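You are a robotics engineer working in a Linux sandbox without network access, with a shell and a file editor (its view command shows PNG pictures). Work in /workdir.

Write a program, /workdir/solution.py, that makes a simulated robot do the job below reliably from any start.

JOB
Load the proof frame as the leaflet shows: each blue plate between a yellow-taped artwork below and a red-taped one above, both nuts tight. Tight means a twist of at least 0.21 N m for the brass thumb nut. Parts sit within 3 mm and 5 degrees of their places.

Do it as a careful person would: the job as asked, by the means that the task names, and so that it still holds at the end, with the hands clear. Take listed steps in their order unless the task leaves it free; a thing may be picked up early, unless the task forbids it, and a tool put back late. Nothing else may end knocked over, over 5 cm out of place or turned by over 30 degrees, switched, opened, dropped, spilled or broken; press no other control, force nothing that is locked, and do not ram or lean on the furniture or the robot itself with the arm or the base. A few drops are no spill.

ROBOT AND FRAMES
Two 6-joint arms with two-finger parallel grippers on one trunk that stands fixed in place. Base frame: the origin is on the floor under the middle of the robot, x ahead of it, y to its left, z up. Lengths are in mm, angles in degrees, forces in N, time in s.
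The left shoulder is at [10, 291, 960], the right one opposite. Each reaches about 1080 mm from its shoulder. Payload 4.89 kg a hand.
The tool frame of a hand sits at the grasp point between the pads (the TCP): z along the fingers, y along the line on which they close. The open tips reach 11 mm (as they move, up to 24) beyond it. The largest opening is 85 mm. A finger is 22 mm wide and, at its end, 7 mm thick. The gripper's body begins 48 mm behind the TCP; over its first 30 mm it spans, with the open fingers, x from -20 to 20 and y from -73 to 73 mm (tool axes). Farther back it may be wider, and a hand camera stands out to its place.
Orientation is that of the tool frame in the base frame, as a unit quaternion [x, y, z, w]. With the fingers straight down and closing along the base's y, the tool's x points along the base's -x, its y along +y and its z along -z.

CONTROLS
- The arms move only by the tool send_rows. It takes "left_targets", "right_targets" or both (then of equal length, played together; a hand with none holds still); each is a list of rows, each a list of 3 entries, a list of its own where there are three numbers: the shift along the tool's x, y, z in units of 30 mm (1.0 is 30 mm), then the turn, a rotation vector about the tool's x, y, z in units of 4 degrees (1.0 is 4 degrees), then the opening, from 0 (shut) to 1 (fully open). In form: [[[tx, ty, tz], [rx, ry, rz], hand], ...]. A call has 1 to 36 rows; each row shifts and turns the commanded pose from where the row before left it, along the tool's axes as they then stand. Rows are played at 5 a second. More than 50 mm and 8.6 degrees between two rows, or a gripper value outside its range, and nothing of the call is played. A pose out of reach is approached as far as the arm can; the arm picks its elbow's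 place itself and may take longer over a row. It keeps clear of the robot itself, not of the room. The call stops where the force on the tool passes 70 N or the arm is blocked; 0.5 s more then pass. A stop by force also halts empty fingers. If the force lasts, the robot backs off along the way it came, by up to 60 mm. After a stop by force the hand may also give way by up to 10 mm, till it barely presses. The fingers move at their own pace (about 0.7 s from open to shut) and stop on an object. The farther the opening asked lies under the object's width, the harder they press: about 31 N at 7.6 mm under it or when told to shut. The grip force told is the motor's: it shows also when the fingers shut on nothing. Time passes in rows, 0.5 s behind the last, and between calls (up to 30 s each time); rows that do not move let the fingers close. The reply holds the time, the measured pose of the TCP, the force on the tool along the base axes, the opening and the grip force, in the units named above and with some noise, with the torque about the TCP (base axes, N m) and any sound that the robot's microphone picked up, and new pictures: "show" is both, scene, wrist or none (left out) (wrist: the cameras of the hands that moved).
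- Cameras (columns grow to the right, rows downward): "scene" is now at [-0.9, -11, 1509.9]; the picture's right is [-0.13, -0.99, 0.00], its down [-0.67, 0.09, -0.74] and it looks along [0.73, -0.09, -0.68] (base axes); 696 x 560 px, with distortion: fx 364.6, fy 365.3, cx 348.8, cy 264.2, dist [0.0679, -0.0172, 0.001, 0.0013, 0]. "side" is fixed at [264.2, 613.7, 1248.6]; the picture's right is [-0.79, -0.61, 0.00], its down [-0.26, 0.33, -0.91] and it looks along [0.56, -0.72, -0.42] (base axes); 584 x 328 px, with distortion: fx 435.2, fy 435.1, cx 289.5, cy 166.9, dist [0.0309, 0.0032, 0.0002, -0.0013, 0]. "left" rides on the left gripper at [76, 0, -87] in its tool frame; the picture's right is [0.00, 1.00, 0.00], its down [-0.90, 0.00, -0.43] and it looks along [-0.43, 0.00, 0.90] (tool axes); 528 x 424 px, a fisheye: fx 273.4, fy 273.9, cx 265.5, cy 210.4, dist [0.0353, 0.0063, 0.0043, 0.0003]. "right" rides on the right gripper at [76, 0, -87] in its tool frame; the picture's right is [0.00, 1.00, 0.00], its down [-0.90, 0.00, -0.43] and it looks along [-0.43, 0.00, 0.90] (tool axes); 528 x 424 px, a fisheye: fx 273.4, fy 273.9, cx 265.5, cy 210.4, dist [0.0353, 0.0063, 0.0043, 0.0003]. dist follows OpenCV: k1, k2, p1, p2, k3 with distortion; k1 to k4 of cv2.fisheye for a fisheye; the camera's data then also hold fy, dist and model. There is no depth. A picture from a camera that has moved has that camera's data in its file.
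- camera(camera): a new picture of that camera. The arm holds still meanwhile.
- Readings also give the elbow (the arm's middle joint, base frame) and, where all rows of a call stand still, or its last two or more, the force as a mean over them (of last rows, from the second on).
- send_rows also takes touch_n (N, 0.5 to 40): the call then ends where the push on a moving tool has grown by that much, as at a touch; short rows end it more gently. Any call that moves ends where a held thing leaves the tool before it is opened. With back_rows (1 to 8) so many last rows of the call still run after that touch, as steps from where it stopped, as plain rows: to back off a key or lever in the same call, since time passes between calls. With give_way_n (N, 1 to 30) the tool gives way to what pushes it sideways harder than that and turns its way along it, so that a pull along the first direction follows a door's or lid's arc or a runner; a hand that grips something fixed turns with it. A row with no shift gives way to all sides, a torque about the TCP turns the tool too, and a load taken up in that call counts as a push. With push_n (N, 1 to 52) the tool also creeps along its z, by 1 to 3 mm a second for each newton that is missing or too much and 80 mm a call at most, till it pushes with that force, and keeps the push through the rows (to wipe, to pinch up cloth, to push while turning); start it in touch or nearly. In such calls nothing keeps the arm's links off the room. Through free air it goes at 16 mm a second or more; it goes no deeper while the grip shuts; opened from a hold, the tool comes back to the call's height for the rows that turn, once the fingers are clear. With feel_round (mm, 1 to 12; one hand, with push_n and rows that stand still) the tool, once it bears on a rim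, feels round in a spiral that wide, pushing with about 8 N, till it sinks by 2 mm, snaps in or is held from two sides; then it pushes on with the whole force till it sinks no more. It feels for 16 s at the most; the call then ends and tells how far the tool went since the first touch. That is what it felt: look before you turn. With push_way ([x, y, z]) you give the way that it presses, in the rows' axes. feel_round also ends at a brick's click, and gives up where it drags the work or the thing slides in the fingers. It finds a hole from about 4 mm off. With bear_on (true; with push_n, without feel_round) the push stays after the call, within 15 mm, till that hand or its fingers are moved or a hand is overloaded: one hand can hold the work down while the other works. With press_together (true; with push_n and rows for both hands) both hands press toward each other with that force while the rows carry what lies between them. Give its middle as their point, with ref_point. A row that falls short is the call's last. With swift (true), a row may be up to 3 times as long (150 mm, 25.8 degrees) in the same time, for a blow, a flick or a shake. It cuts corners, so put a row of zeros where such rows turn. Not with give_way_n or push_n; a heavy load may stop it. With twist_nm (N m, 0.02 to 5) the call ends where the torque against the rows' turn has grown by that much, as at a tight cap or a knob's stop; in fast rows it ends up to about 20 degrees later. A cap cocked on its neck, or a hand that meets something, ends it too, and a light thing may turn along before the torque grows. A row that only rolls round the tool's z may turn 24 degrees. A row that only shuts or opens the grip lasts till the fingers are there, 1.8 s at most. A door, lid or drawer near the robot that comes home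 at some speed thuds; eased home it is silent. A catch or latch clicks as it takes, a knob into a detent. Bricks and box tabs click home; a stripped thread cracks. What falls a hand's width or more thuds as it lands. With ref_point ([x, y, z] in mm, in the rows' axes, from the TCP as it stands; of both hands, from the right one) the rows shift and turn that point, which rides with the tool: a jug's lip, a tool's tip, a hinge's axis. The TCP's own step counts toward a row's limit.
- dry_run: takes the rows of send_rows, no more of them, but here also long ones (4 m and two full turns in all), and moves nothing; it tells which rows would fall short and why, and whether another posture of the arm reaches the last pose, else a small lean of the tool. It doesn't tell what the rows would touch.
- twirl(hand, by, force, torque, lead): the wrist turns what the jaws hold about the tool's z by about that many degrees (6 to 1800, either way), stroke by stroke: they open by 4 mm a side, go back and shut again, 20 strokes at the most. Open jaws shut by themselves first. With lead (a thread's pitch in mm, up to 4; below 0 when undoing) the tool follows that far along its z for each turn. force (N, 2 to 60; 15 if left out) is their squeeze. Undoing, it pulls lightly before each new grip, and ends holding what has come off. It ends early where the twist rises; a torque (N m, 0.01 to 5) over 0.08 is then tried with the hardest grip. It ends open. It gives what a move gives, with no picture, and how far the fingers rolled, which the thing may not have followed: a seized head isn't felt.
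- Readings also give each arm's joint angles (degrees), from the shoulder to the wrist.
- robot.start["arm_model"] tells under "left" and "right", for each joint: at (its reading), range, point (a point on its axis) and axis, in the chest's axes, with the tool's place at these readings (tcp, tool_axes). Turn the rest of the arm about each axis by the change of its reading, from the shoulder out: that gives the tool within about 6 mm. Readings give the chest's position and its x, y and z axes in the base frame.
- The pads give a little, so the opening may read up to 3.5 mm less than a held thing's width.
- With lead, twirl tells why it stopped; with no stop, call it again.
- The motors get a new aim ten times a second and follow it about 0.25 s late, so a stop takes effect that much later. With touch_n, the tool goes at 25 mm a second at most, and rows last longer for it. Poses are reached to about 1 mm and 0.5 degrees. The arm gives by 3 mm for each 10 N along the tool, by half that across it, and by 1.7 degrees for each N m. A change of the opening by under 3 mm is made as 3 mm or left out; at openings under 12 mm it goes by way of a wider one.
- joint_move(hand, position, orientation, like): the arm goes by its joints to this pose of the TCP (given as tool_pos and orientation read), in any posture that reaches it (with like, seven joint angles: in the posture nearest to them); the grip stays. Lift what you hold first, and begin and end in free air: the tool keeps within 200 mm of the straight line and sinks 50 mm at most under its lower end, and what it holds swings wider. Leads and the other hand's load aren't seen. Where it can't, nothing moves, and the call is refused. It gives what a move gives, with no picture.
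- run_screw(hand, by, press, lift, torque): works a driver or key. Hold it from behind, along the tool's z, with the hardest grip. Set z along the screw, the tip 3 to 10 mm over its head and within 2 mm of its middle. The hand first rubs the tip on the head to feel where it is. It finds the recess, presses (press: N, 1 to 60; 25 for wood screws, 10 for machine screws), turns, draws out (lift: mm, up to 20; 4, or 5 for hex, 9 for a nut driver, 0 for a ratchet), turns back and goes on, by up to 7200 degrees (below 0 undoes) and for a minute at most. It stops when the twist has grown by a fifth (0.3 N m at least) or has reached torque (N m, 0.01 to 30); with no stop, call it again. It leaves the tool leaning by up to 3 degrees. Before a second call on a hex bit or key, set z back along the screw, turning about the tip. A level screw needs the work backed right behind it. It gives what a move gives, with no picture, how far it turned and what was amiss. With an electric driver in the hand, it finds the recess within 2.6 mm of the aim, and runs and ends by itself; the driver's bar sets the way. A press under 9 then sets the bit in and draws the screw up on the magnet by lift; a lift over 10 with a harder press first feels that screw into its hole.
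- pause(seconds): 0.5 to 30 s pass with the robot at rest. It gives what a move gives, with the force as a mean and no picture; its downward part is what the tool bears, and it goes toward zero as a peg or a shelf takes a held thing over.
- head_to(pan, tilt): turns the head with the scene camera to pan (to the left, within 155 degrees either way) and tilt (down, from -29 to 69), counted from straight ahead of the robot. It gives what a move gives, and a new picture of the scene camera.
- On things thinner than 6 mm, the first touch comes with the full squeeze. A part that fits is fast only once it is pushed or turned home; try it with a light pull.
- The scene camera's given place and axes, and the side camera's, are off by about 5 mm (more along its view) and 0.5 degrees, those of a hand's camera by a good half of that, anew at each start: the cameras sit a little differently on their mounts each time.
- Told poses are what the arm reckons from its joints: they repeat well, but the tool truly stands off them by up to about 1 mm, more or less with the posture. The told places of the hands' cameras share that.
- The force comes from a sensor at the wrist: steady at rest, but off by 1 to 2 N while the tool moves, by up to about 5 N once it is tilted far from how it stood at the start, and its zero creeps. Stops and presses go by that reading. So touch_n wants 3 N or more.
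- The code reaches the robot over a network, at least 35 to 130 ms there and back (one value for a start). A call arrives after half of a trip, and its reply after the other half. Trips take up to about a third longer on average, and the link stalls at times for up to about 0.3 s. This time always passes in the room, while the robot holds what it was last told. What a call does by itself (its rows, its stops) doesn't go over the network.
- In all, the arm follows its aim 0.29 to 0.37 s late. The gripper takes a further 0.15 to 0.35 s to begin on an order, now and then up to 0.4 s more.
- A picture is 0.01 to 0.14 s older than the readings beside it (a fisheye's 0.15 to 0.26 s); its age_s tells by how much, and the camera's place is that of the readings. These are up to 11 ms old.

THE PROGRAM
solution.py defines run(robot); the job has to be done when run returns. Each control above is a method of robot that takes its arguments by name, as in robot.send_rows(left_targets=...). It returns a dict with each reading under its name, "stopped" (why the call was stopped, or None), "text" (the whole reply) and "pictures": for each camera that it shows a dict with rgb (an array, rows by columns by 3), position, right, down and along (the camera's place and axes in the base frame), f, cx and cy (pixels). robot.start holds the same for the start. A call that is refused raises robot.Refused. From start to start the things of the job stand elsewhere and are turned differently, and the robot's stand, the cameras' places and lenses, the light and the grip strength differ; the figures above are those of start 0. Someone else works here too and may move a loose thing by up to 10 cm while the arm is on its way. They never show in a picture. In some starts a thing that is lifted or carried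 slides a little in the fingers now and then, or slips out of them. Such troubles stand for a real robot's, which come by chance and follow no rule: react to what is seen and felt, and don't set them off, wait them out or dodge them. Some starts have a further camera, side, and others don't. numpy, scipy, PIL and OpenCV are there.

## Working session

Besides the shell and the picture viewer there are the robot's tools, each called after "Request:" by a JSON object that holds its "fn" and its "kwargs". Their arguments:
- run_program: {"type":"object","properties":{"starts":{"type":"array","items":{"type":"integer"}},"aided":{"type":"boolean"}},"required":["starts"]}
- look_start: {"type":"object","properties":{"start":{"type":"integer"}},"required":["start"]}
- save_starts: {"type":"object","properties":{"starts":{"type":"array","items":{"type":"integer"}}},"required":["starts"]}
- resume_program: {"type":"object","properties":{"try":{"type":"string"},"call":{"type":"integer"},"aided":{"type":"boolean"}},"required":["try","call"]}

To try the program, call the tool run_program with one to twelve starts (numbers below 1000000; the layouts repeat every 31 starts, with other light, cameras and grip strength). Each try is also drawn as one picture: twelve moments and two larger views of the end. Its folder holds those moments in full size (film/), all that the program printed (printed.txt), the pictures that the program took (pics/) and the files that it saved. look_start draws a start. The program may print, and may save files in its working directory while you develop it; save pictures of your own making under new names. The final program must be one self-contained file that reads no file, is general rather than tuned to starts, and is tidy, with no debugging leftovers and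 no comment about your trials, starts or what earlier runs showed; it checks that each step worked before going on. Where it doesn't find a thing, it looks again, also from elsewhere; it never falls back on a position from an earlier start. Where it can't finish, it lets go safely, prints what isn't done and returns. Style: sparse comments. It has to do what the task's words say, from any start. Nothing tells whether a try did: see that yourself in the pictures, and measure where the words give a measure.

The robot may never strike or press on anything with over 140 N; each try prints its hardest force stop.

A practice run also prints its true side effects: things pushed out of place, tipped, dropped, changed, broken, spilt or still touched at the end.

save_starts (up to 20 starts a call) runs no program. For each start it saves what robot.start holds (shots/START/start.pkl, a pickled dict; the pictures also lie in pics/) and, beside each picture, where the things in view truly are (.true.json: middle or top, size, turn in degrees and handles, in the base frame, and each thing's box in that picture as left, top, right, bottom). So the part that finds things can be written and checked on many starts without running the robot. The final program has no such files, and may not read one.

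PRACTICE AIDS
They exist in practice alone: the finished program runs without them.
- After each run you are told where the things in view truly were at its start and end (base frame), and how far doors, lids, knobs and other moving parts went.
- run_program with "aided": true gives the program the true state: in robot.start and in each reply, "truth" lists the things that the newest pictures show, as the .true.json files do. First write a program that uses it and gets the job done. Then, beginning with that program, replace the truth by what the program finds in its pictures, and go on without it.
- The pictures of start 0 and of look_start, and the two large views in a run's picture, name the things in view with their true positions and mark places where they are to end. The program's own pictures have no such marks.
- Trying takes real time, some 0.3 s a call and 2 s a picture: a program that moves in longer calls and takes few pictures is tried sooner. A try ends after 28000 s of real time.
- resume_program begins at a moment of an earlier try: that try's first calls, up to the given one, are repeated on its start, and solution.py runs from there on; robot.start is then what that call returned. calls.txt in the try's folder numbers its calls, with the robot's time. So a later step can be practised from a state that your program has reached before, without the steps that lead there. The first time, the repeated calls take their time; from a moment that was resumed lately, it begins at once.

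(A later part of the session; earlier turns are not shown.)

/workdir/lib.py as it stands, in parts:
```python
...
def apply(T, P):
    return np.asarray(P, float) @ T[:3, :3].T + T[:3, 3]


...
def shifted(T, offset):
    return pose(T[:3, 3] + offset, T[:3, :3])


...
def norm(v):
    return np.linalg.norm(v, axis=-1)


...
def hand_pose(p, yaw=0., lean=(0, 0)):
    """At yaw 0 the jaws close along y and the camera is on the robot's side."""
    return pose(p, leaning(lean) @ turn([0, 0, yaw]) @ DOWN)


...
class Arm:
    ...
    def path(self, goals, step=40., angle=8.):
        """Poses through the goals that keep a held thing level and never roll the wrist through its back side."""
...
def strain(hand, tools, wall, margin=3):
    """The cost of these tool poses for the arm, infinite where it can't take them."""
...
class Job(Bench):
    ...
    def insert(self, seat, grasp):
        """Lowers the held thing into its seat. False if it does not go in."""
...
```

```bash
cd /workdir && cat > tmp/t8.py <<'E'
import sys; sys.path.insert(0,'.'); sys.path.insert(0,'tmp')
from cover import *
for y in (420,300,200,100,0):
    out=[]
    for lean in (30,38,43,48,55):
        best=0
        for x in range(950,1200,2):
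            d=np.array([60-x,420-y]); d=d/norm(d)
            T=hand_pose((0,0,0),np.degrees(np.arctan2(-d[1],-d[0])),lean*d); T=shifted(T,np.array([x,y,743])-apply(T,(11*np.sign(-T[2,0]),0,24)))
            if np.isfinite(strain('left',T[None],-999)).all(): best=x
        out.append(best)
    print(y,out)
E
python tmp/t8.py
```

```text
420 [1088, 1110, 1120, 1130, 1136]
300 [1080, 1104, 1114, 1122, 1130]
200 [1064, 1086, 1098, 1106, 1114]
100 [1036, 1060, 1072, 1080, 1088]
0 [998, 1022, 1034, 1044, 1050]
```

```bash
cd /workdir && ls && wc -l src/* && awk 'length>120{print FILENAME": "FNR}' src/* ; cat build.py; ls runs | tail -5
```

```text
build.py
cl.sh
crop.py
dbg.py
ds.py
dv.py
ed.py
exp1.py
exp2.py
exp3.py
exp4.py
exp5.py
exp6.py
exp7.py
exp8.py
exp_common.py
fake.py
inject.py
lg.sh
lib.py
lib0.py
mont.py
old
pics
res.py
runs
rv.py
shots
solution.py
src
start0
strays.py
t2.py
t3.py
t_cal.py
t_find.py
t_plan.py
t_round.py
t_stray.py
tmp
truth.py
vt.py
    84 src/a_geom.py
   211 src/b_view.py
   219 src/c_parts.py
   170 src/c_round.py
   161 src/d_arm.py
   335 src/e_plan.py
   348 src/f_bench.py
   588 src/g_job.py
  2116 total
import glob,sys
out=sys.argv[1] if len(sys.argv)>1 else 'solution.py'
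extra=sys.argv[2:]
open(out,'w').write(''.join(open(f).read() for f in sorted(glob.glob('src/[a-z]_*.py'))+extra).rstrip()+'\n')
059_start97
059_start98
059_start99
060_start104
061_start104
```

```bash
cd /workdir && cat src/a_geom.py src/b_view.py src/c_parts.py
```

```text
"""Loads the proof frame: meter, pins, artworks and plates, lid, thumb nuts."""
import collections
import contextlib
import copy
import functools
import heapq
import itertools
import math

import cv2
import numpy as np
from scipy import ndimage
from scipy.optimize import least_squares, nnls
from scipy.spatial.distance import cdist
from scipy.spatial.transform import Rotation

HANDS = ('left', 'right')
SIDE = {'left': 1, 'right': -1}
SHOULDER = {hand: np.array([60., 420. * SIDE[hand], 960.]) for hand in HANDS}
BENCH = 740.
UP = np.array([0., 0., 1.])
DOWN = np.diag([-1., 1., -1.])


# ---------------------------------------------------------------- geometry

def turn(vector):
    return Rotation.from_rotvec(vector, degrees=True).as_matrix()


def turn_vector(R):
    return Rotation.from_matrix(R).as_rotvec(degrees=True)


def pose(p=(0, 0, 0), R=np.eye(3)):
    T = np.eye(4)
    T[:3, :3], T[:3, 3] = R, p
    return T


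def flat(x, y, z, yaw=0.):
    return pose((x, y, z), turn([0, 0, yaw]))


def yaw_of(T):
    return np.degrees(np.arctan2(T[1, 0], T[0, 0]))


def tilt_of(T):
    return np.degrees(np.arccos(np.clip(T[2, 2], -1, 1)))


def wrap(angle):
    return (angle + 180) % 360 - 180


def apply(T, P):
    return np.asarray(P, float) @ T[:3, :3].T + T[:3, 3]


def inverse(T):
    return pose(-T[:3, :3].T @ T[:3, 3], T[:3, :3].T)


def nudge(T, step):
    """T shifted and turned along its own axes."""
    return T @ pose(step[:3], turn(step[3:6]))


def shifted(T, offset):
    return pose(T[:3, 3] + offset, T[:3, :3])


def raised(T, height):
    return shifted(T, height * UP)


def norm(v):
    return np.linalg.norm(v, axis=-1)


def apart(A, B):
    return norm(A[:2, 3] - B[:2, 3])


# ---------------------------------------------------------------- pictures

def tip_length(opening):
    """How far the fingertips reach beyond the TCP."""
    return np.interp(opening, [0, 15, 29, 40, 56, 70, 85], [23.8, 24.2, 23.5, 22.5, 19.8, 16.2, 10.9])


def gripper_blocks(opening):
    """The gripper as blocks (the four corners of one end, then of the other) in the tool frame."""
    tip, w = tip_length(opening), opening / 2

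    def block(*levels):
        return [(sx * x, y, z) for x, ys, z in levels for sx in (-1, 1) for y in ys]

    blocks = [block((15, (-38, 38), -56), (37, (-38, 38), -70)), block((37, (-38, 38), -70), (38, (-42, 42), -140))]
    for s in (-1, 1):
        blocks.append(block((11, (s * w, s * (w + 7)), tip), (11, (s * w, s * (w + 7)), tip - 18)))
        blocks.append(block((11, (s * w, s * (w + 7)), tip - 18), (14, (s * w, s * (w + 22)), tip - 40)))
        blocks.append(block((16, (s * (w + 1), s * (w + 24)), tip - 41), (20, (s * 10, s * (45 + w * .6)), -66)))
    return [np.array(b, float) for b in blocks]


class View:
    """A picture, the pose of its camera and the pixels that show the room."""

    def __init__(self, picture, tool=None, mount=None, opening=85):
        self.f = np.array([picture['f'], picture['fy']])
        self.centre = np.array([picture['cx'], picture['cy']])
        self.dist = np.array(picture['dist'], float)
        self.fisheye = picture['model'] == 'fisheye'
        self.tool = tool
        self.T = camera_pose(picture) if tool is None else tool @ mount
        rgb = picture['rgb'].astype(np.float32)
        v, u = np.indices(rgb.shape[:2])
        self.mask = np.hypot(u - self.centre[0], v - self.centre[1]) < .575 * rgb.shape[1]
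        self.mask[:3], self.mask[-3:], self.mask[:, :3], self.mask[:, -3:] = False, False, False, False
        if tool is not None:
            self.mask = self.without([apply(tool, block) for block in gripper_blocks(opening)], 4).mask
        self.rgb = rgb / self.white(rgb)

    def without(self, blocks, margin=2):
        """This view with blocks blanked out."""
        hidden = np.zeros(self.mask.shape, np.uint8)
        for corners in blocks:
            steps = np.linspace(0, 1, 2 + int(np.ptp(corners, axis=0).max() / 20))
            for pair in zip(steps, steps[1:]):
                piece = np.vstack([corners[:4] + s * (corners[4:] - corners[:4]) for s in pair])
                uv = self.project((piece[:, None] + piece[None]).reshape(-1, 3) / 2)
                cv2.fillConvexPoly(hidden, cv2.convexHull(uv.round().astype(np.int32)), 1)
        view = copy.copy(self)
        view.mask = self.mask & (cv2.dilate(hidden, np.ones((2 * margin + 1,) * 2, np.uint8)) == 0)
        return view

    def white(self, rgb):
        """The colour of the pale surfaces, which make up most of a picture."""
        seen = rgb[self.mask][::7] + 1
        level = seen.mean(1)
        pale = (level > np.percentile(level, 45)) & (np.ptp(seen, axis=1) < .35 * level)
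        return np.median(seen[pale] if pale.sum() > 50 else seen, axis=0)

    def pixels(self, c):
        d = self.dist
        if self.fisheye:
            r = np.hypot(c[..., 0], c[..., 1]) + 1e-9
            a = np.arctan2(r, c[..., 2])
            q = a * a
            xy = c[..., :2] * (a * (1 + q * (d[0] + q * (d[1] + q * (d[2] + q * d[3])))) / r)[..., None]
        else:
            x, y = np.moveaxis(np.clip(c[..., :2] / np.maximum(c[..., 2:], 1), -1.7, 1.7), -1, 0)
            q = x * x + y * y
            k = 1 + q * (d[0] + q * (d[1] + q * d[4]))
            xy = np.stack([x * k + 2 * d[2] * x * y + d[3] * (q + 2 * x * x),
                           y * k + 2 * d[3] * x * y + d[2] * (q + 2 * y * y)], -1)
        return xy * self.f + self.centre

    def project(self, P):
        return self.pixels(apply(inverse(self.T), P))

    def cells(self, uv):
        return tuple(np.moveaxis(np.clip(uv[..., ::-1] + .5, 0, np.subtract(self.mask.shape, 1)).astype(int), -1, 0))

    def read(self, uv):
        """Colours at pixel positions (rows x columns x 2), and whether they show the room."""
        uv = np.ascontiguousarray(uv, np.float32)
        values = cv2.remap(self.rgb, uv, None, cv2.INTER_LINEAR)
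        return values, cv2.remap(self.mask.view(np.uint8), uv, None, cv2.INTER_NEAREST) > 0

    def colours(self, P):
        values, seen = self.read(self.project(P)[None])
        return values[0], seen[0]


def camera_pose(picture):
    axes = np.array([picture['right'], picture['down'], picture['along']], float).T
    return pose(picture['position'], Rotation.from_matrix(axes).as_matrix())


# ---------------------------------------------------------------- fitting outlines

# An outline is an array with a row for each edge point: place (3), outward normal (3),
# colour weights that are higher inside than outside (3), height of the wall below (or, if negative, above) the edge.
BRIGHT = np.array([1., 1., 1.]) / 3
DARK = -BRIGHT


def line(a, b, tone, wall=0., step=3.):
    """An edge from a to b with the inside on its left."""
    a, b = np.array(a, float), np.array(b, float)
    n = max(2, int(norm(b - a) / step))
    P = a + np.linspace(1.5, norm(b - a) - 1.5, n)[:, None] * (b - a) / norm(b - a)
    out = np.cross(b - a, UP) / norm(b - a)
    return np.hstack([P, np.tile(np.r_[out, tone, wall], (n, 1))])


def rectangle(x0, x1, y0, y1, z, tone, wall=0., step=3.):
    corners = [(x0, y0, z), (x1, y0, z), (x1, y1, z), (x0, y1, z)]
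    return np.vstack([line(a, b, tone, wall, step) for a, b in zip(corners, corners[1:] + corners[:1])])


def circle(x, y, z, r, tone, wall=0., count=24, span=(0, 360)):
    a = np.radians(np.linspace(*span, count, endpoint=False))
    out = np.stack([np.cos(a), np.sin(a), 0 * a], 1)
    return np.hstack([[x, y, z] + r * out, out, np.tile(np.r_[tone, wall], (count, 1))])


def trace(view, T, outline):
    """The outline in the picture: pixels, directions along and out, and which edges stand clear of their walls."""
    P, out = outline[:, :3], outline[:, 3:6]
    uv = view.project(apply(T, P))
    along = view.project(apply(T, P + np.cross(UP, out) * .2)) - uv
    along /= norm(along)[:, None] + 1e-9
    normal = along[:, ::-1] * [1, -1]
    normal *= np.sign(((view.project(apply(T, P + out * .2)) - uv) * normal).sum(1))[:, None]
    wall = ((view.project(apply(T, P - UP * outline[:, 9:10])) - uv) * normal).sum(1)
    return uv, along, normal, (wall < .4) | ((wall > 3.5) & (outline[:, 6:9].sum(1) > .5))


def find_edges(view, T, outline, reach, least=.025):
    """Where the outline's edges are in the picture: rows used, pixels, normals, and how many were in view."""
    uv, along, normal, clear = trace(view, T, outline)
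    offsets = np.arange(-reach - 1.5, reach + 1.6, .5)
    grid = uv[:, None] + offsets[:, None] * normal[:, None]
    strips = [view.read(grid + k * along[:, None]) for k in (-1, 0, 1)]
    profile = sum((values * outline[:, None, 6:9]).sum(2) for values, _ in strips) / 3
    middle = len(offsets) // 2
    seen = clear & strips[1][1][:, middle - 3:middle + 4].all(1)
    slope = -ndimage.gaussian_filter1d(profile, 1.3, axis=1, order=1, mode='nearest') * 2
    slope[~ndimage.binary_erosion(strips[1][1], np.ones((1, 5)), border_value=1)] = 0
    peaks = (slope[:, 1:-1] >= slope[:, :-2]) & (slope[:, 1:-1] > slope[:, 2:])
    merit = np.where(peaks, slope[:, 1:-1], 0) * np.exp(-(offsets[1:-1] / (reach + 1)) ** 2)
    best = merit.argmax(1) + 1
    rows = np.arange(len(outline))
    a, b, c = (slope[rows, best + k] for k in (-1, 0, 1))
    shift = offsets[best] + .25 * (a - c) / np.minimum(a - 2 * b + c, -1e-9)
    used = seen & (merit.max(1) > 0) & (b > least)
    return used, (uv + shift[:, None] * normal)[used], normal[used], seen.sum()


def fit(views, T, outline, free=(0, 1, 5), reaches=(8, 4, 2), slack=(30, 30, 30, 15, 15, 15), least=.35):
    """Moves T along its free axes until the outline lies on the pictures' edges.

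    Returns the pose and the share of the edge points in view that agree with it."""
    free, start = list(free), T
    slack = np.array(slack, float)[free]

    def moved(x):
        step = np.zeros(6)
        step[free] = x
        return nudge(start, step)

    x, share = np.zeros(len(free)), 0.
    for reach in reaches:
        found = [(v, *find_edges(v, moved(x), outline, reach)) for v in views]

        def misfit(x):
            T = moved(x)
            return np.concatenate([((v.project(apply(T, outline[used, :3])) - uv) * normal).sum(1)
                                   for v, used, uv, normal, _ in found] + [x / slack])

        result = least_squares(misfit, x, loss='cauchy', f_scale=reach / 5, max_nfev=15)
        x = result.x
        in_view = sum(f[4] for f in found)
        share = (np.abs(result.fun[:-len(x)]) < .8).sum() / max(in_view, least * len(outline))
    return moved(x), share


def calibrate(views, mount, T, outline):
    """Fits the camera's mount on the hand together with the pose of a level thing seen from several sides."""
    slack = np.array([4, 4, 3, .4, .4, .4, 30, 30, 2, 15])

    def moved(x):
        for v in views:
            v.T = v.tool @ nudge(mount, x)
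        return nudge(T, [*x[6:9], 0, 0, x[9]])

    x = np.zeros(10)
    found = [(v, *find_edges(v, fit([v], T, outline, reaches=(16, 8, 4))[0], outline, 3)) for v in views]
    for reach in (20, 6, 3, 2):
        if reach < 20:
            found = [(v, *find_edges(v, moved(x), outline, reach)) for v in views]

        def misfit(x):
            thing = moved(x)
            return np.concatenate([((v.project(apply(thing, outline[used, :3])) - uv) * normal).sum(1)
                                   for v, used, uv, normal, _ in found] + [x / slack])

        result = least_squares(misfit, x, loss='cauchy', f_scale=reach / 5, max_nfev=15)
        x = result.x
    return nudge(mount, x), moved(x), (np.abs(result.fun) < .8).sum() / max(sum(f[4] for f in found), 200)


# ---------------------------------------------------------------- the parts

# A part's frame lies under its middle: x along its length, y toward its register holes.
PEDESTALS = (-95., 95.)
PIN_HOLES = (-156., -34., 34., 156.)
STUDS = (-182., 182.)
SOCKETS = (-67.5, -22.5, 22.5, 67.5)
HOLE_Y, FLOOR, DECK, STUD_TOP, RAIL_TOP = 16., 12.5, 29., 61., 14.
LAYERS = ('yellow', 'blue', 'red')
ARTWORKS = ('yellow', 'red')
SIZE = {'yellow': (140, 56, 3), 'blue': (140, 56, 1), 'red': (140, 56, 3), 'lid': (394, 56, 8),
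        'pin': (8, 8, 34), 'meter': (31.5, 31.5, 21), 'nut': (28.5, 28.5, 15)}
ROUND = ('pin', 'meter', 'nut')
NAME = {'yellow': 'yellow-taped artwork', 'blue': 'blue plate', 'red': 'red-taped artwork', 'lid': 'lid',
        'pin': 'register pin', 'meter': 'light meter', 'nut': 'thumb nut'}

WARM = np.array([.55, 0, -.55])
GLASS = np.array([-.3, .5, .25])
DECKS = [np.vstack([rectangle(x - 70.1, x + 70.1, -24.1, 24.1, DECK, BRIGHT, 16)]
                   + [circle(x + side, HOLE_Y, DECK, 3.9, DARK, -18) for side in (-61, 61)]) for x in PEDESTALS]
RIM = np.vstack([rectangle(-204.9, 204.9, -47.9, 47.9, 11.9, DARK, 12, 5),
                 rectangle(-203.9, 203.9, -47.4, 47.4, 1.9, DARK, -10, 5),
                 rectangle(-55.2, 55.2, -46.1, -31.8, 13.3, BRIGHT, step=2)])
TAPES = np.vstack([rectangle(x - 9.1, x + 9.1, -28.3, 9.1, 2.7, WARM) for x in (-61.1, 61.1)])
PRINT = np.vstack([circle(x, 0, 3, r, tone, span=(-135, 145))
                   for x in (-25.5, 25.5) for r, tone in ((21.9, DARK), (16.2, BRIGHT))])
OUTLINE = {
    'base': np.vstack(DECKS + [RIM]),
    'yellow': np.vstack([TAPES, PRINT]),
    'red': np.vstack([TAPES, PRINT]),
    'blue': np.vstack([rectangle(-70, 70, -28, 28, .8, -WARM)]
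                      + [circle(x, HOLE_Y, .8, 4.25, WARM, count=20) for x in (-61, 61)]),
    'lid': np.vstack([rectangle(-196.8, 196.8, -28.1, 28.1, z, DARK, wall, 4) for z, wall in ((8, 8), (.3, -8))]
                     + [rectangle(-166.7, 166.7, -25, 25, z, GLASS, wall, 6) for z, wall in ((8, -8), (.3, 8))]
                     + [circle(x, 0, 8, 4.5, DARK, count=12) for x in STUDS]),
    'nut': np.vstack([circle(0, 0, 15, 14.05, WARM, 10, 36), circle(0, 0, 5.2, 14.05, WARM, -10, 36),
                      circle(0, 0, 15, 4.1, DARK, count=12)]),
    'meter': np.vstack([circle(0, 0, 20.2, 15.75, WARM, 20, 36), circle(0, 0, 1, 15.75, WARM, -20, 36),
                        circle(0, 0, 21.2, 10.8, -WARM), circle(0, 0, 21.2, 5.1, BRIGHT, count=16)]),
    'holder': np.vstack([rectangle(-79.8, 79.8, -12.45, 12.45, 12.1, BRIGHT, 12)]
                        + [circle(x, 0, 12.1, 4.6, DARK, -22) for x in SOCKETS]),
    'rack': np.vstack([rectangle(-140, 140, y - 5.1, y + 5.1, z, DARK, wall, 4)
                       for y in (-40, 40) for z, wall in ((RAIL_TOP, 14), (.3, -14))]
                      + [line((x, -y, z), (x, y, z), DARK, wall, 2)
                         for x, y in ((132, -30), (138, 30)) for z, wall in ((6, 6), (.3, -6))]),
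}

# Solid shapes, as boxes (x0, x1, y0, y1, z0, z1).
SOLID = {kind: [(-l / 2, l / 2, -w / 2, w / 2, 0, h)] for kind, (l, w, h) in SIZE.items()}
SOLID['base'] = ([(-205, 205, -48, 48, 0, 13), (-20, 20, -20, 20, 0, 21)]
                 + [(x - 70, x + 70, -24, 24, 0, DECK) for x in PEDESTALS]
                 + [(x - 12, x + 12, -19, 19, 0, 36.5) for x in STUDS]
                 + [(x - 4, x + 4, -4, 4, 0, STUD_TOP) for x in STUDS])
SOLID['rack'] = [(-140, 140, y - 5, y + 5, 0, RAIL_TOP) for y in (-40, 40)] + [(131, 139, -35, 35, 0, 6)]
SOLID['stand'] = [(x - 5, x + 5, -42, 42, 0, RAIL_TOP) for x in (-130, 130)] + [(-125, 125, -5, 5, 0, 6)]
SOLID['holder'] = [(-80, 80, -12.5, 12.5, 0, 12)]
SOLID['leaflet'] = [(-215, 215, 0, 330, -40, 0)]
LEAFLET_BEHIND_STAND = pose((0, 48, 0), turn([54, 0, 0]))


class Thing:
    def __init__(self, kind, T):
        self.kind, self.T = kind, T

    def blocks(self):
        return [apply(self.T, list(itertools.product(box[:2], box[2:4], box[4:]))) for box in SOLID[self.kind]]


def rolled(kind, roll):
    """The pose of a flat part that is turned about its length and rests at height 0."""
    _, width, height = SIZE[kind]
    R = turn([roll, 0, 0])
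    return pose((0, 0, abs(R[2, 1]) * width / 2 + max(-R[2, 2], 0) * height), R)


def face_up(kind, T):
    return T @ rolled(kind, 180) if T[2, 2] < 0 else T


def hide(view, things, margin=2):
    return view.without([block for thing in things for block in thing.blocks()], margin)


# ---------------------------------------------------------------- finding parts

def search(view, outline, level, centre, extent, count=4, yaws=(0, 360), cell=2.):
    """The level poses around centre at which the outline matches best."""
    size = norm(outline[:, :2]).max()
    points = outline[::max(1, len(outline) // 150)]
    pad = int(size / cell) + 2
    nx, ny = (int(e / cell) for e in np.broadcast_to(extent, 2))
    X, Y = np.meshgrid(centre[0] + cell * np.arange(-nx - pad, nx + pad + 1),
                       centre[1] + cell * np.arange(-ny - pad, ny + pad + 1))

    @functools.cache
    def plane(height):
        colour, seen = view.read(view.project(np.stack([X, Y, 0 * X + level + height], -1)))
        return colour, cv2.erode(seen.view(np.uint8), np.ones((3, 3))).astype(np.float32)

    @functools.cache
    def edges(height, tone, direction):
        colour, seen = plane(height)
        smooth = cv2.GaussianBlur(colour @ np.float32(tone), (0, 0), .8)
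        gx, gy = (cv2.Sobel(smooth, -1, *d) / -8 for d in ((1, 0), (0, 1)))
        a = np.float32(direction * np.pi / 8)
        match = (np.maximum(gx * np.cos(a) + gy * np.sin(a), 0) / (np.hypot(gx, gy) + .03)) ** 2 * seen
        return cv2.blur(cv2.dilate(match, np.ones((3, 3))), (2, 2)) + match - .4 * seen

    best = np.full((2 * ny + 1, 2 * nx + 1), -1e3, np.float32)
    best_yaw = best.copy()
    for yaw in np.arange(*yaws, np.degrees(2 * cell / size)):
        R = turn([0, 0, yaw])
        score = np.zeros_like(best)
        for point, (i, j, _) in zip(points, (points[:, :3] @ R.T / cell).round().astype(int) + pad):
            direction = round((math.degrees(math.atan2(point[4], point[3])) + yaw) / 22.5) % 16
            response = edges(6 * round(point[2] / 6), tuple(point[6:9]), direction)
            score += response[j:j + 2 * ny + 1, i:i + 2 * nx + 1]
        best_yaw[score > best] = yaw
        best = np.maximum(best, score)
    found = []
    for _ in range(count):
        j, i = np.unravel_index(best.argmax(), best.shape)
        if best[j, i] < -.1 * len(points):
            break
        found.append(flat(centre[0] + cell * (i - nx), centre[1] + cell * (j - ny), level, best_yaw[j, i]))
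        cv2.circle(best, (int(i), int(j)), int(min(size, 25) / cell), -1e3, -1)
    return found


def outline_of(kind, T):
    """An artwork's print does not show from behind."""
    return TAPES if kind in ARTWORKS and T[2, 2] < 0 else OUTLINE[kind]


def colour_at(view, T, spots):
    """The median colour of those spots that are in view, or None."""
    colours, seen = view.colours(apply(T, spots))
    return np.median(colours[seen], axis=0) if seen.any() else None


def colour_fits(view, kind, T):
    """Tells yellow tape from red, brass from orange, and the lid with its dark ends from rails."""
    if kind == 'lid':
        glass, *ends = (colour_at(view, T, [(x, y, 8) for x in xs for y in (-15, 0, 15)])
                        for xs in (range(-150, 151, 20), (-192, -172), (172, 192)))
        return glass is not None and all(end is None or end[1] < .8 * glass[1] for end in ends)
    if kind in ARTWORKS:
        colour = colour_at(view, T, [(x, y, 2.7) for x in (-67, -55, 55, 67) for y in (-24, -10, 5)])
    elif kind in ('nut', 'meter'):
        colour = colour_at(view, T, circle(0, 0, SIZE[kind][2], 13 if kind == 'meter' else 9, DARK)[:, :3])
    else:
        return True
    r, g, b = (0, 0, 0) if colour is None else colour
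    return r - b > .08 and (g - b > .55 * (r - b)) == (kind in ('yellow', 'nut'))


def shows_back(view, kind, T):
    """Whether an artwork shows no print, and has its clear margin on this side of the tapes."""
    margin, middle, beyond = (view.colours(apply(T, [(x, y, 3) for x in range(-45, 46, 10)]))[0]
                              for y in (19, -10, -38))
    printed = any(fit([view], T @ twin @ rolled(kind, 180), PRINT)[1] > .5
                  for twin in (flat(0, 0, 0, 180), pose((0, -19, 0))))
    return not printed and norm(margin - middle).sum() < norm(beyond - middle).sum()


def share_in_view(view, kind, T):
    return view.colours(apply(T, OUTLINE[kind][:, :3]))[1].mean()


def refit(views, kind, T, reaches=(8, 4, 2)):
    """The pose of a part that is near T, and how well it fits (0 to 1)."""
    outline = outline_of(kind, T)
    free = (0, 1) if kind in ROUND else (0, 1, 5) if kind in ('base', 'holder') else range(6)
    T, share = fit(views, T, outline, free, reaches, least=.7 if outline is TAPES else .35)
    return T, share * (colour_fits(views[-1], kind, T) and (outline is not TAPES or shows_back(views[-1], kind, T)))


def find(view, kind, level, centre, extent, count=3, least=.6, cell=2., rests=((0, 0),)):
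    """The parts of a kind that the picture shows around centre, best first.

    Each of the rests is a height above the level and a roll at which they may lie."""
    yaws = (0, 1) if kind in ROUND else (0, 360) if kind in ARTWORKS else (0, 180)
    starts = []
    for height, roll in rests:
        rest = rolled(kind, roll) if roll else np.eye(4)
        outline = outline_of(kind, rest)
        outline = np.hstack([apply(rest, outline[:, :3]), outline[:, 3:6] @ rest[:3, :3].T, outline[:, 6:]])
        starts += [T @ rest for T in search(view, outline, level + height, centre, extent, count, yaws, cell)]
    if kind in ('base', 'blue'):
        starts += [T @ flat(0, 0, 0, 180) for T in starts]
    starts += [T @ flat(0, -19, 0, 180) for T in starts if outline_of(kind, T) is TAPES]
    found = []
    for T, share in sorted((refit([view], kind, T, (5, 3, 2)) for T in starts), key=lambda f: -f[1]):
        if share > least and all(apart(T, other) > 22 for other, _ in found):
            found.append((T, share))
    return found


def find_rack(view, level, centre, yaw):
    outline = OUTLINE['rack']
    clear = trace(view, flat(*centre[:2], level, yaw), outline)[3]
    fits = [fit([view], T @ pose((0, y, 0)), outline, reaches=(3, 2), least=.45)
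            for T in search(view, outline[clear], level, centre, (90, 32), 3, (yaw - 6, yaw + 7), 1.5)
            for y in (-9, -4, 0, 4, 9)]
    return max(fits, key=lambda f: f[1], default=(None, 0))


def facing_its_holes(views, T):
    """The lid's pose, turned so that y points to its pin holes, where the glass's green tint is missing."""
    def redness(y):
        spots = [(x + dx, y + dy, 4) for x in PIN_HOLES[1:3] for dx in (-2, 0, 2) for dy in (-2, 0, 2)]
        total = 0.
        for view in views:
            (hole, seen), (glass, also) = (view.colours(apply(T, np.add(spots, (dx, 0, 0)))) for dx in (0, 14))
            total += ((hole - glass)[seen & also] @ [1, -1, 0]).sum()
        return total

    return T if redness(HOLE_Y) >= redness(-HOLE_Y) else T @ flat(0, 0, 0, 180)
```

```bash
cd /workdir && cat src/c_round.py src/d_arm.py
```

```text
# ---------------------------------------------------------------- round parts in any attitude

# A contour is drawn about the part's axis, with the camera toward y, and has the brighter or warmer side on its left.
# Each row holds a corner (3), the weight of the stroke that ends there, and the range of the cosine between
# the axis and the way to the camera in which that stroke shows.

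def stroke(corners, weight=1., shows=(-1, 1), step=6.):
    corners = np.array(corners, float)
    legs = [np.linspace(a, b, 2 + int(norm(b - a) / step))[1:] for a, b in zip(corners, corners[1:])]
    points = np.vstack([corners[0]] + legs)
    rows = np.hstack([points, np.tile([weight, *shows], (len(points), 1))])
    rows[0, 3] = 0
    return rows


def either_way(corners, weight=1.):
    """Steel may be darker or brighter than what is behind it."""
    return np.vstack([stroke(corners, weight), stroke(corners[::-1], weight)])


def arc(r, z, start, end):
    angles = np.radians(np.linspace(start, end, 3 + int(r * abs(end - start) / 300)))
    return [(r * np.cos(a), r * np.sin(a), z) for a in angles]


def drum(r, z0, z1):
    return stroke(arc(r, z0, 0, 180) + arc(r, z1, 180, 360) + [(r, 0, z0)])


CONTOUR = {
    'pin': np.vstack([either_way(arc(3.8, .3, 0, 180), 2),
                      either_way([(-3.8, 0, 29)] + arc(1.7, 34, 180, 360) + [(3.8, 0, 29)], 2)]
                     + [either_way([(x, 0, z0), (x, 0, z1)], weight)
                        for x in (-3.8, 3.8) for z0, z1, weight in ((-9, -3.1, -1), (0, 29, 1), (34, 39.9, -1))]
                     + [stroke([(x, 0, 15 + 10 * x), (x, 0, 15 - 10 * x)], shows=(-.6, .6)) for x in (-1.3, 1.3)]),
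    'nut': np.vstack([drum(14.1, 5.2, 15),
                      stroke([(6.2, 0, 4)] + arc(6.2, 0, 0, 180) + [(-6.2, 0, 4)], shows=(-.45, .45)),
                      stroke(arc(4.1, 15, 360, 0), 2, (.4, 1)), stroke(arc(4.1, 0, 360, 0), 2, (-1, -.4))]),
    'meter': np.vstack([drum(15.75, .5, 20.2), stroke(arc(10.8, 21.2, 360, 0), shows=(.3, 1))]),
}


def middle_of(thing):
    return apply(thing.T, (0, 0, SIZE[thing.kind][2] / 2))


def round_pose(kind, middle, axis):
    """The pose of a round part, with y level. It is set straight if it nearly stands or lies."""
    heading, tilt = np.degrees([np.arctan2(axis[1], axis[0]), np.arccos(np.clip(axis[2], -1, 1))])
    if abs(wrap(4 * tilt)) < 4 * 6:
        tilt = 90 * round(tilt / 90)
    return pose(middle, turn([0, 0, heading]) @ turn([0, tilt, 0])) @ pose((0, 0, -SIZE[kind][2] / 2))


def edge_maps(view, kind):
    """For each of 16 directions, how well an edge of the part runs through each pixel."""
    image = cv2.GaussianBlur(view.rgb @ np.float32(BRIGHT if kind == 'pin' else WARM), (0, 0), .7)
    gx, gy = (cv2.Sobel(image, -1, *d) / 8 for d in ((1, 0), (0, 1)))
    size = np.hypot(gx, gy) + 1e-9
    v, u = np.indices(size.shape, np.float32)
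    beside = [cv2.remap(size, u + s * gx / size, v + s * gy / size, cv2.INTER_LINEAR) for s in (-1, 1)]
    strength = (size >= np.maximum(*beside)) * size ** 2 / (size ** 2 + .012 ** 2)
    facing = [np.maximum(gx * math.sin(a) - gy * math.cos(a), 0) / size for a in np.arange(16) * np.pi / 8]
    return np.array([(2.5 * cv2.GaussianBlur(strength * f ** 8, (0, 0), 1) - .15) * view.mask for f in facing])


def agreement(view, maps, kind, guesses):
    """For each guess (the part's middle and axis): the length of contour that is on edges, and the whole length."""
    rows = CONTOUR[kind]
    middles, axes = np.moveaxis(np.float32((guesses - [view.T[:3, 3], (0, 0, 0)]) @ view.T[:3, :3]), 1, 0)
    distance = norm(middles)[:, None]
    cosine = -(middles * axes).sum(1, keepdims=True) / distance
    sign = np.sign(cosine)
    y = -(middles / distance + cosine * axes) * sign + np.float32(1e-4)
    y /= norm(y)[:, None]
    corners = np.float32(rows[:, :3] - (0, 0, SIZE[kind][2] / 2))
    uv = view.pixels(middles[:, None] + corners @ np.stack([np.cross(y, axes), y, axes], 1))
    steps = np.diff(uv, axis=1) * sign[..., None]
    direction = np.rint(np.arctan2(steps[..., 1], steps[..., 0]) * (8 / np.pi)).astype(int) % 16
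    weight = norm(steps) * distance / view.f[0] * rows[1:, 3] * ((cosine >= rows[1:, 4]) & (cosine <= rows[1:, 5]))
    match = maps[(direction, *view.cells((uv[:, 1:] + uv[:, :-1]) / 2))]
    return (weight * match).sum(1), np.maximum(weight, 0).sum(1)


def distinct(guesses, scores, count, gap):
    """The best guesses that differ from each other."""
    chosen, scores = [], scores.copy()
    while len(chosen) < count and np.isfinite(scores).any():
        chosen.append(guesses[scores.argmax()])
        scores[norm(guesses[:, 0] - chosen[-1][0]) + 10 * norm(guesses[:, 1] - chosen[-1][1]) < gap] = -np.inf
    return np.array(chosen)


def locate(views, kind, guesses):
    """Improves the best of many guesses at a round part. Returns its pose and how well that fits."""
    sights = [(view, edge_maps(view, kind)) for view in views]

    def match(guesses):
        parts = np.array_split(guesses, 1 + len(guesses) // 5000)
        return sum(np.hstack([agreement(*sight, kind, part) for part in parts]) for sight in sights)

    guesses = distinct(guesses, match(guesses)[0], 20, 8)
    guesses = np.vstack([guesses, guesses[np.abs(guesses[:, 1, 2]) < .9] * [[1], [-1]]])
    random = np.random.default_rng(0)
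    for spread in np.geomspace(2.5, .25, 12):
        steps = random.normal(size=(len(guesses), 150, 2, 3)) * [[spread], [spread / 18]]
        if kind == 'pin':
            # A pin's faint edges tell too little of its height, so it stays on what it rests on.
            steps[:, :, 0, 2], steps[:, :, 1] = 0, steps[:, :, 1, :1] * np.cross(UP, guesses[:, None, 1])
        steps[:, 0] = 0
        trials = guesses[:, None] + steps
        trials[:, :, 1] /= norm(trials[:, :, 1])[..., None]
        best = match(trials.reshape(-1, 2, 3))[0].reshape(len(guesses), -1).argmax(1)
        guesses = trials[np.arange(len(guesses)), best]
    scores, lengths = match(guesses)
    best = scores.argmax()
    return round_pose(kind, *guesses[best]), scores[best] / lengths[best]


def tint(view, kind):
    """How much each pixel looks like brass, or like the orange meter."""
    r, g, b = np.moveaxis(cv2.GaussianBlur(view.rgb, (0, 0), 1), -1, 0)
    likeness = np.clip((r - b - .06) / .12, 0, 1) * ((g - b > .55 * (r - b)) == (kind == 'nut')) * view.mask
    return cv2.GaussianBlur(cv2.morphologyEx(likeness, cv2.MORPH_CLOSE, np.ones((21, 21))), (0, 0), 3)


def changes(before, after, level):
    """How much each pixel differs between two pictures from the same place, leaving out warm-coloured things."""
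    bench = np.c_[after.T[:2, 3] + np.mgrid[0:201:50, -150:151:50].reshape(2, -1).T, np.full(35, level)]
    warp = cv2.findHomography(before.project(bench), after.project(bench))[0]
    pair = cv2.warpPerspective(before.rgb, warp, before.mask.shape[::-1], borderMode=cv2.BORDER_REPLICATE), after.rgb
    old, new = (np.log(cv2.GaussianBlur(rgb, (0, 0), .7) + .15) for rgb in pair)
    new -= cv2.medianBlur(np.clip((new - old) * 200 + 128, 0, 255).astype(np.uint8), 31) / np.float32(200) - .64
    cross = cv2.getStructuringElement(cv2.MORPH_CROSS, (3, 3))
    excess = np.maximum(new - cv2.dilate(old, cross), cv2.erode(old, cross) - new).mean(2)
    warm = ndimage.binary_dilation(np.maximum(*(rgb @ WARM for rgb in pair)) > .1, iterations=7)
    return np.clip(excess / .15, 0, 1) * ~warm


def likeliest(sights, kind, guesses):
    """The guesses that best fill a patch in the images of several views."""
    _, width, height = SIZE[kind]
    inside = [(s * height, t * width) for s in np.linspace(-.42, .42, 7) for t in (-.3, 0, .3)]
    around = ([(s * height, t * (width / 2 + 7)) for s in (-.4, 0, .4) for t in (-1, 1)]
              + [(s * (height / 2 + 8), t * width) for s in (-1, 1) for t in (-.3, .3)])

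    def mean(spots):
        total, count = 0, 0
        for view, image in sights:
            side = np.cross(guesses[:, 1], guesses[:, 0] - view.T[:3, 3]) + 1e-9
            axes = np.stack([guesses[:, 1], side / norm(side)[:, None]], 1)
            cells = view.cells(view.project(guesses[:, :1] + np.array(spots) @ axes))
            total, count = total + (image * view.mask)[cells].mean(1), count + view.mask[cells].mean(1)
        return total / np.maximum(count, 2)

    guesses = guesses[np.argsort(-mean([(0, 0)]))[:30000]]
    scores = mean(inside) - mean(around) + .05 * guesses[:, 1, 2].round()
    return distinct(guesses, np.where(scores > .15, scores, -np.inf), 6, 35)


def is_filled(view, T):
    """Whether a pin stands in the dark hole whose mouth is at T. It hides the hole's bright far rim."""
    x, y, _ = T[:3, 3] - view.T[:3, 3]
    T = flat(*T[:3, 3], np.degrees(np.arctan2(y, x)))
    inside = np.vstack([circle(0, 0, 0, r, DARK, count=n)[:, :3] for r, n in ((1.2, 6), (2.8, 12))])
    hole, _ = view.colours(apply(T, inside))
    rim, _ = view.colours(apply(T, circle(0, 0, 0, 5.5, DARK, count=9, span=(-40, 50))[:, :3]))
    return np.median(hole) > .56 * np.percentile(rim, 25)


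# ---------------------------------------------------------------- arms

class Trouble(Exception):
    """A step went wrong and may be tried again."""


def leaning(lean):
    """The turn that tips the wrist toward the horizontal vector lean by its length in degrees."""
    return turn([-lean[1], lean[0], 0])


def hand_pose(p, yaw=0., lean=(0, 0)):
    """At yaw 0 the jaws close along y and the camera is on the robot's side."""
    return pose(p, leaning(lean) @ turn([0, 0, yaw]) @ DOWN)


def yaw_and_lean(T):
    back = -T[:3, 2]
    lean = back[:2] / (norm(back[:2]) + 1e-12) * np.degrees(np.arccos(np.clip(back[2], -1, 1)))
    return yaw_of(leaning(lean).T @ T[:3, :3] @ DOWN), lean


def wrist_of(T):
    return T[..., :3, 3] - 242 * T[..., :3, 2]


def spare_reach(hand, T, lift=0.):
    """How much farther the elbow could stretch at these tool poses."""
    d = wrist_of(T) + lift * UP - SHOULDER[hand]
    heading = np.arctan2(d[..., 1], d[..., 0]) + SIDE[hand] * np.arcsin(134 / np.maximum(norm(d[..., :2]), 135))
    ahead = np.stack([np.cos(heading), np.sin(heading), 0 * heading], -1)
    link = np.cross(np.cross(UP, ahead), T[..., :3, 2])
    link *= (np.sign((link * ahead).sum(-1)) / norm(link))[..., None]
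    d = d - 100 * link
    return 812 - np.hypot((d * ahead).sum(-1), d[..., 2])


def grip_width(kind, hold):
    """The width between the jaws, which may also take a round part by its ends and a flat one by its faces."""
    _, width, height = SIZE[kind]
    if kind in ROUND:
        return height if abs(hold[2, 1]) > .7 else width
    return np.abs(hold[1:3, 1]) @ (width, height)


def by_faces(kind, hold):
    return kind not in ROUND and abs(hold[2, 1]) > .7


class Arm:
    """One arm: its readings, its moves and what it holds."""

    def __init__(self, robot, hand):
        self.robot, self.hand = robot, hand
        self.update(robot.start)
        self.aim = self.T
        self.asked = min(self.opening, 85.)
        self.mount = inverse(self.T) @ camera_pose(robot.start['pictures'][hand])
        self.level = BENCH
        self.held = None
        self.hold = None

    def update(self, reply):
        def reading(name):
            return reply.get(f'{self.hand}_{name}')

        self.T = pose(reading('tool_pos'), Rotation.from_quat(reading('orientation')).as_matrix())
        self.opening, self.moment = reading('opening'), np.array(reading('moment'), float)
        joints = reading('joint angles')
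        self.roll = SIDE[self.hand] * (joints[6] - joints[0])
        self.stopped = reply.get('stopped')

    def command(self, name, **arguments):
        reply = getattr(self.robot, name)(**arguments)
        self.update(reply)
        self.aim = self.T
        return reply

    def play(self, poses, openings=None, **options):
        """Sends the poses as rows. True if they ran to their end."""
        steps = list(zip(poses, [self.asked] * len(poses) if openings is None else openings))
        for first in range(0, len(steps), 36):
            rows, aim = [], self.aim
            for T, self.asked in steps[first:first + 36]:
                step = inverse(aim) @ T
                rows.append([list(step[:3, 3] / 30), list(turn_vector(step[:3, :3]) / 4), self.asked / 85])
                aim = T
            self.command('send_rows', **{self.hand + '_targets': rows}, **options)
            if self.stopped:
                return False
            if 'push_n' not in options:
                error = inverse(aim) @ self.T
                share = 1. if norm(error[:3, 3]) > 3 else .25
                self.aim = nudge(aim, share * np.r_[error[:3, 3], turn_vector(error[:3, :3])])
        return True

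    def path(self, goals, step=40., angle=8.):
        """Poses through the goals that keep a held thing level and never roll the wrist through its back side."""
        upright = np.eye(4)
        if self.holds_flat():
            upright = pose(R=self.hold[:3, :3].T @ turn([0, 0, yaw_and_lean(self.hold)[0]]) @ DOWN)
        start = self.aim[:3, 3]
        yaw0, lean0 = yaw_and_lean(self.aim @ upright)
        yaw0 = self.roll + wrap(yaw0 - self.roll)
        poses = []
        for goal in goals:
            yaw1, lean1 = yaw_and_lean(goal @ upright)
            if abs(wrap(yaw1 - yaw0)) < 20:
                yaw1 = yaw0 + wrap(yaw1 - yaw0)
            shift = goal[:3, 3] - start
            n = int(max(norm(shift) / step, (abs(yaw1 - yaw0) + norm(lean1 - lean0)) / angle)) + 1
            poses += [hand_pose(start + s * shift, yaw0 + s * (yaw1 - yaw0), lean0 + s * (lean1 - lean0)) @ upright.T
                      for s in np.arange(1, n + 1) / n]
            start, yaw0, lean0 = goal[:3, 3], yaw1, lean1
        return poses

    def move(self, *goals, step=40., rest=0, **options):
        """A move through free air."""
        if not self.play(self.path(goals, step) + [goals[-1]] * rest, **options):
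            raise Trouble(f'the {self.hand} arm {self.stopped}')

    def feel(self, goal, force=4., step=3.):
        """A slow move that ends at a touch. True if it touched."""
        return not self.play(self.path([goal], step, 2.), touch_n=force)

    def grip(self, opening, rows=3):
        self.play([self.aim] * rows, [float(np.clip(opening, 0, 85))] * rows)

    def press(self, force, rows=6, **options):
        """Pushes straight down."""
        self.play([self.aim] * rows, push_n=force, push_way=list(-self.aim[2, :3]), **options)

    def look(self):
        picture = self.robot.camera(camera=self.hand)['pictures'][self.hand]
        return View(picture, self.T, self.mount, self.opening)

    def grips(self, width):
        return abs(self.opening - width) < 4.5

    def keeps_hold(self):
        return bool(self.held) and self.grips(grip_width(self.held.kind, self.hold))

    def holds_flat(self):
        """Whether a flat part is held by its edges with its face up."""
        return bool(self.held) and self.held.kind not in ROUND and self.hold[2, 2] < -.3

    def carried(self):
        """The pose of the held thing."""
        return self.T @ inverse(self.hold)

    def points(self):
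        """Points all over the hand and its load, in the tool frame."""
        if not self.held:
            return gripper_points(56)
        load = block_points(Thing(self.held.kind, inverse(self.hold)).blocks())
        return np.vstack([gripper_points(round(self.opening)), load])

    def lowest(self, T):
        return (self.points() @ T[2, :3]).min() + T[2, 3]
```

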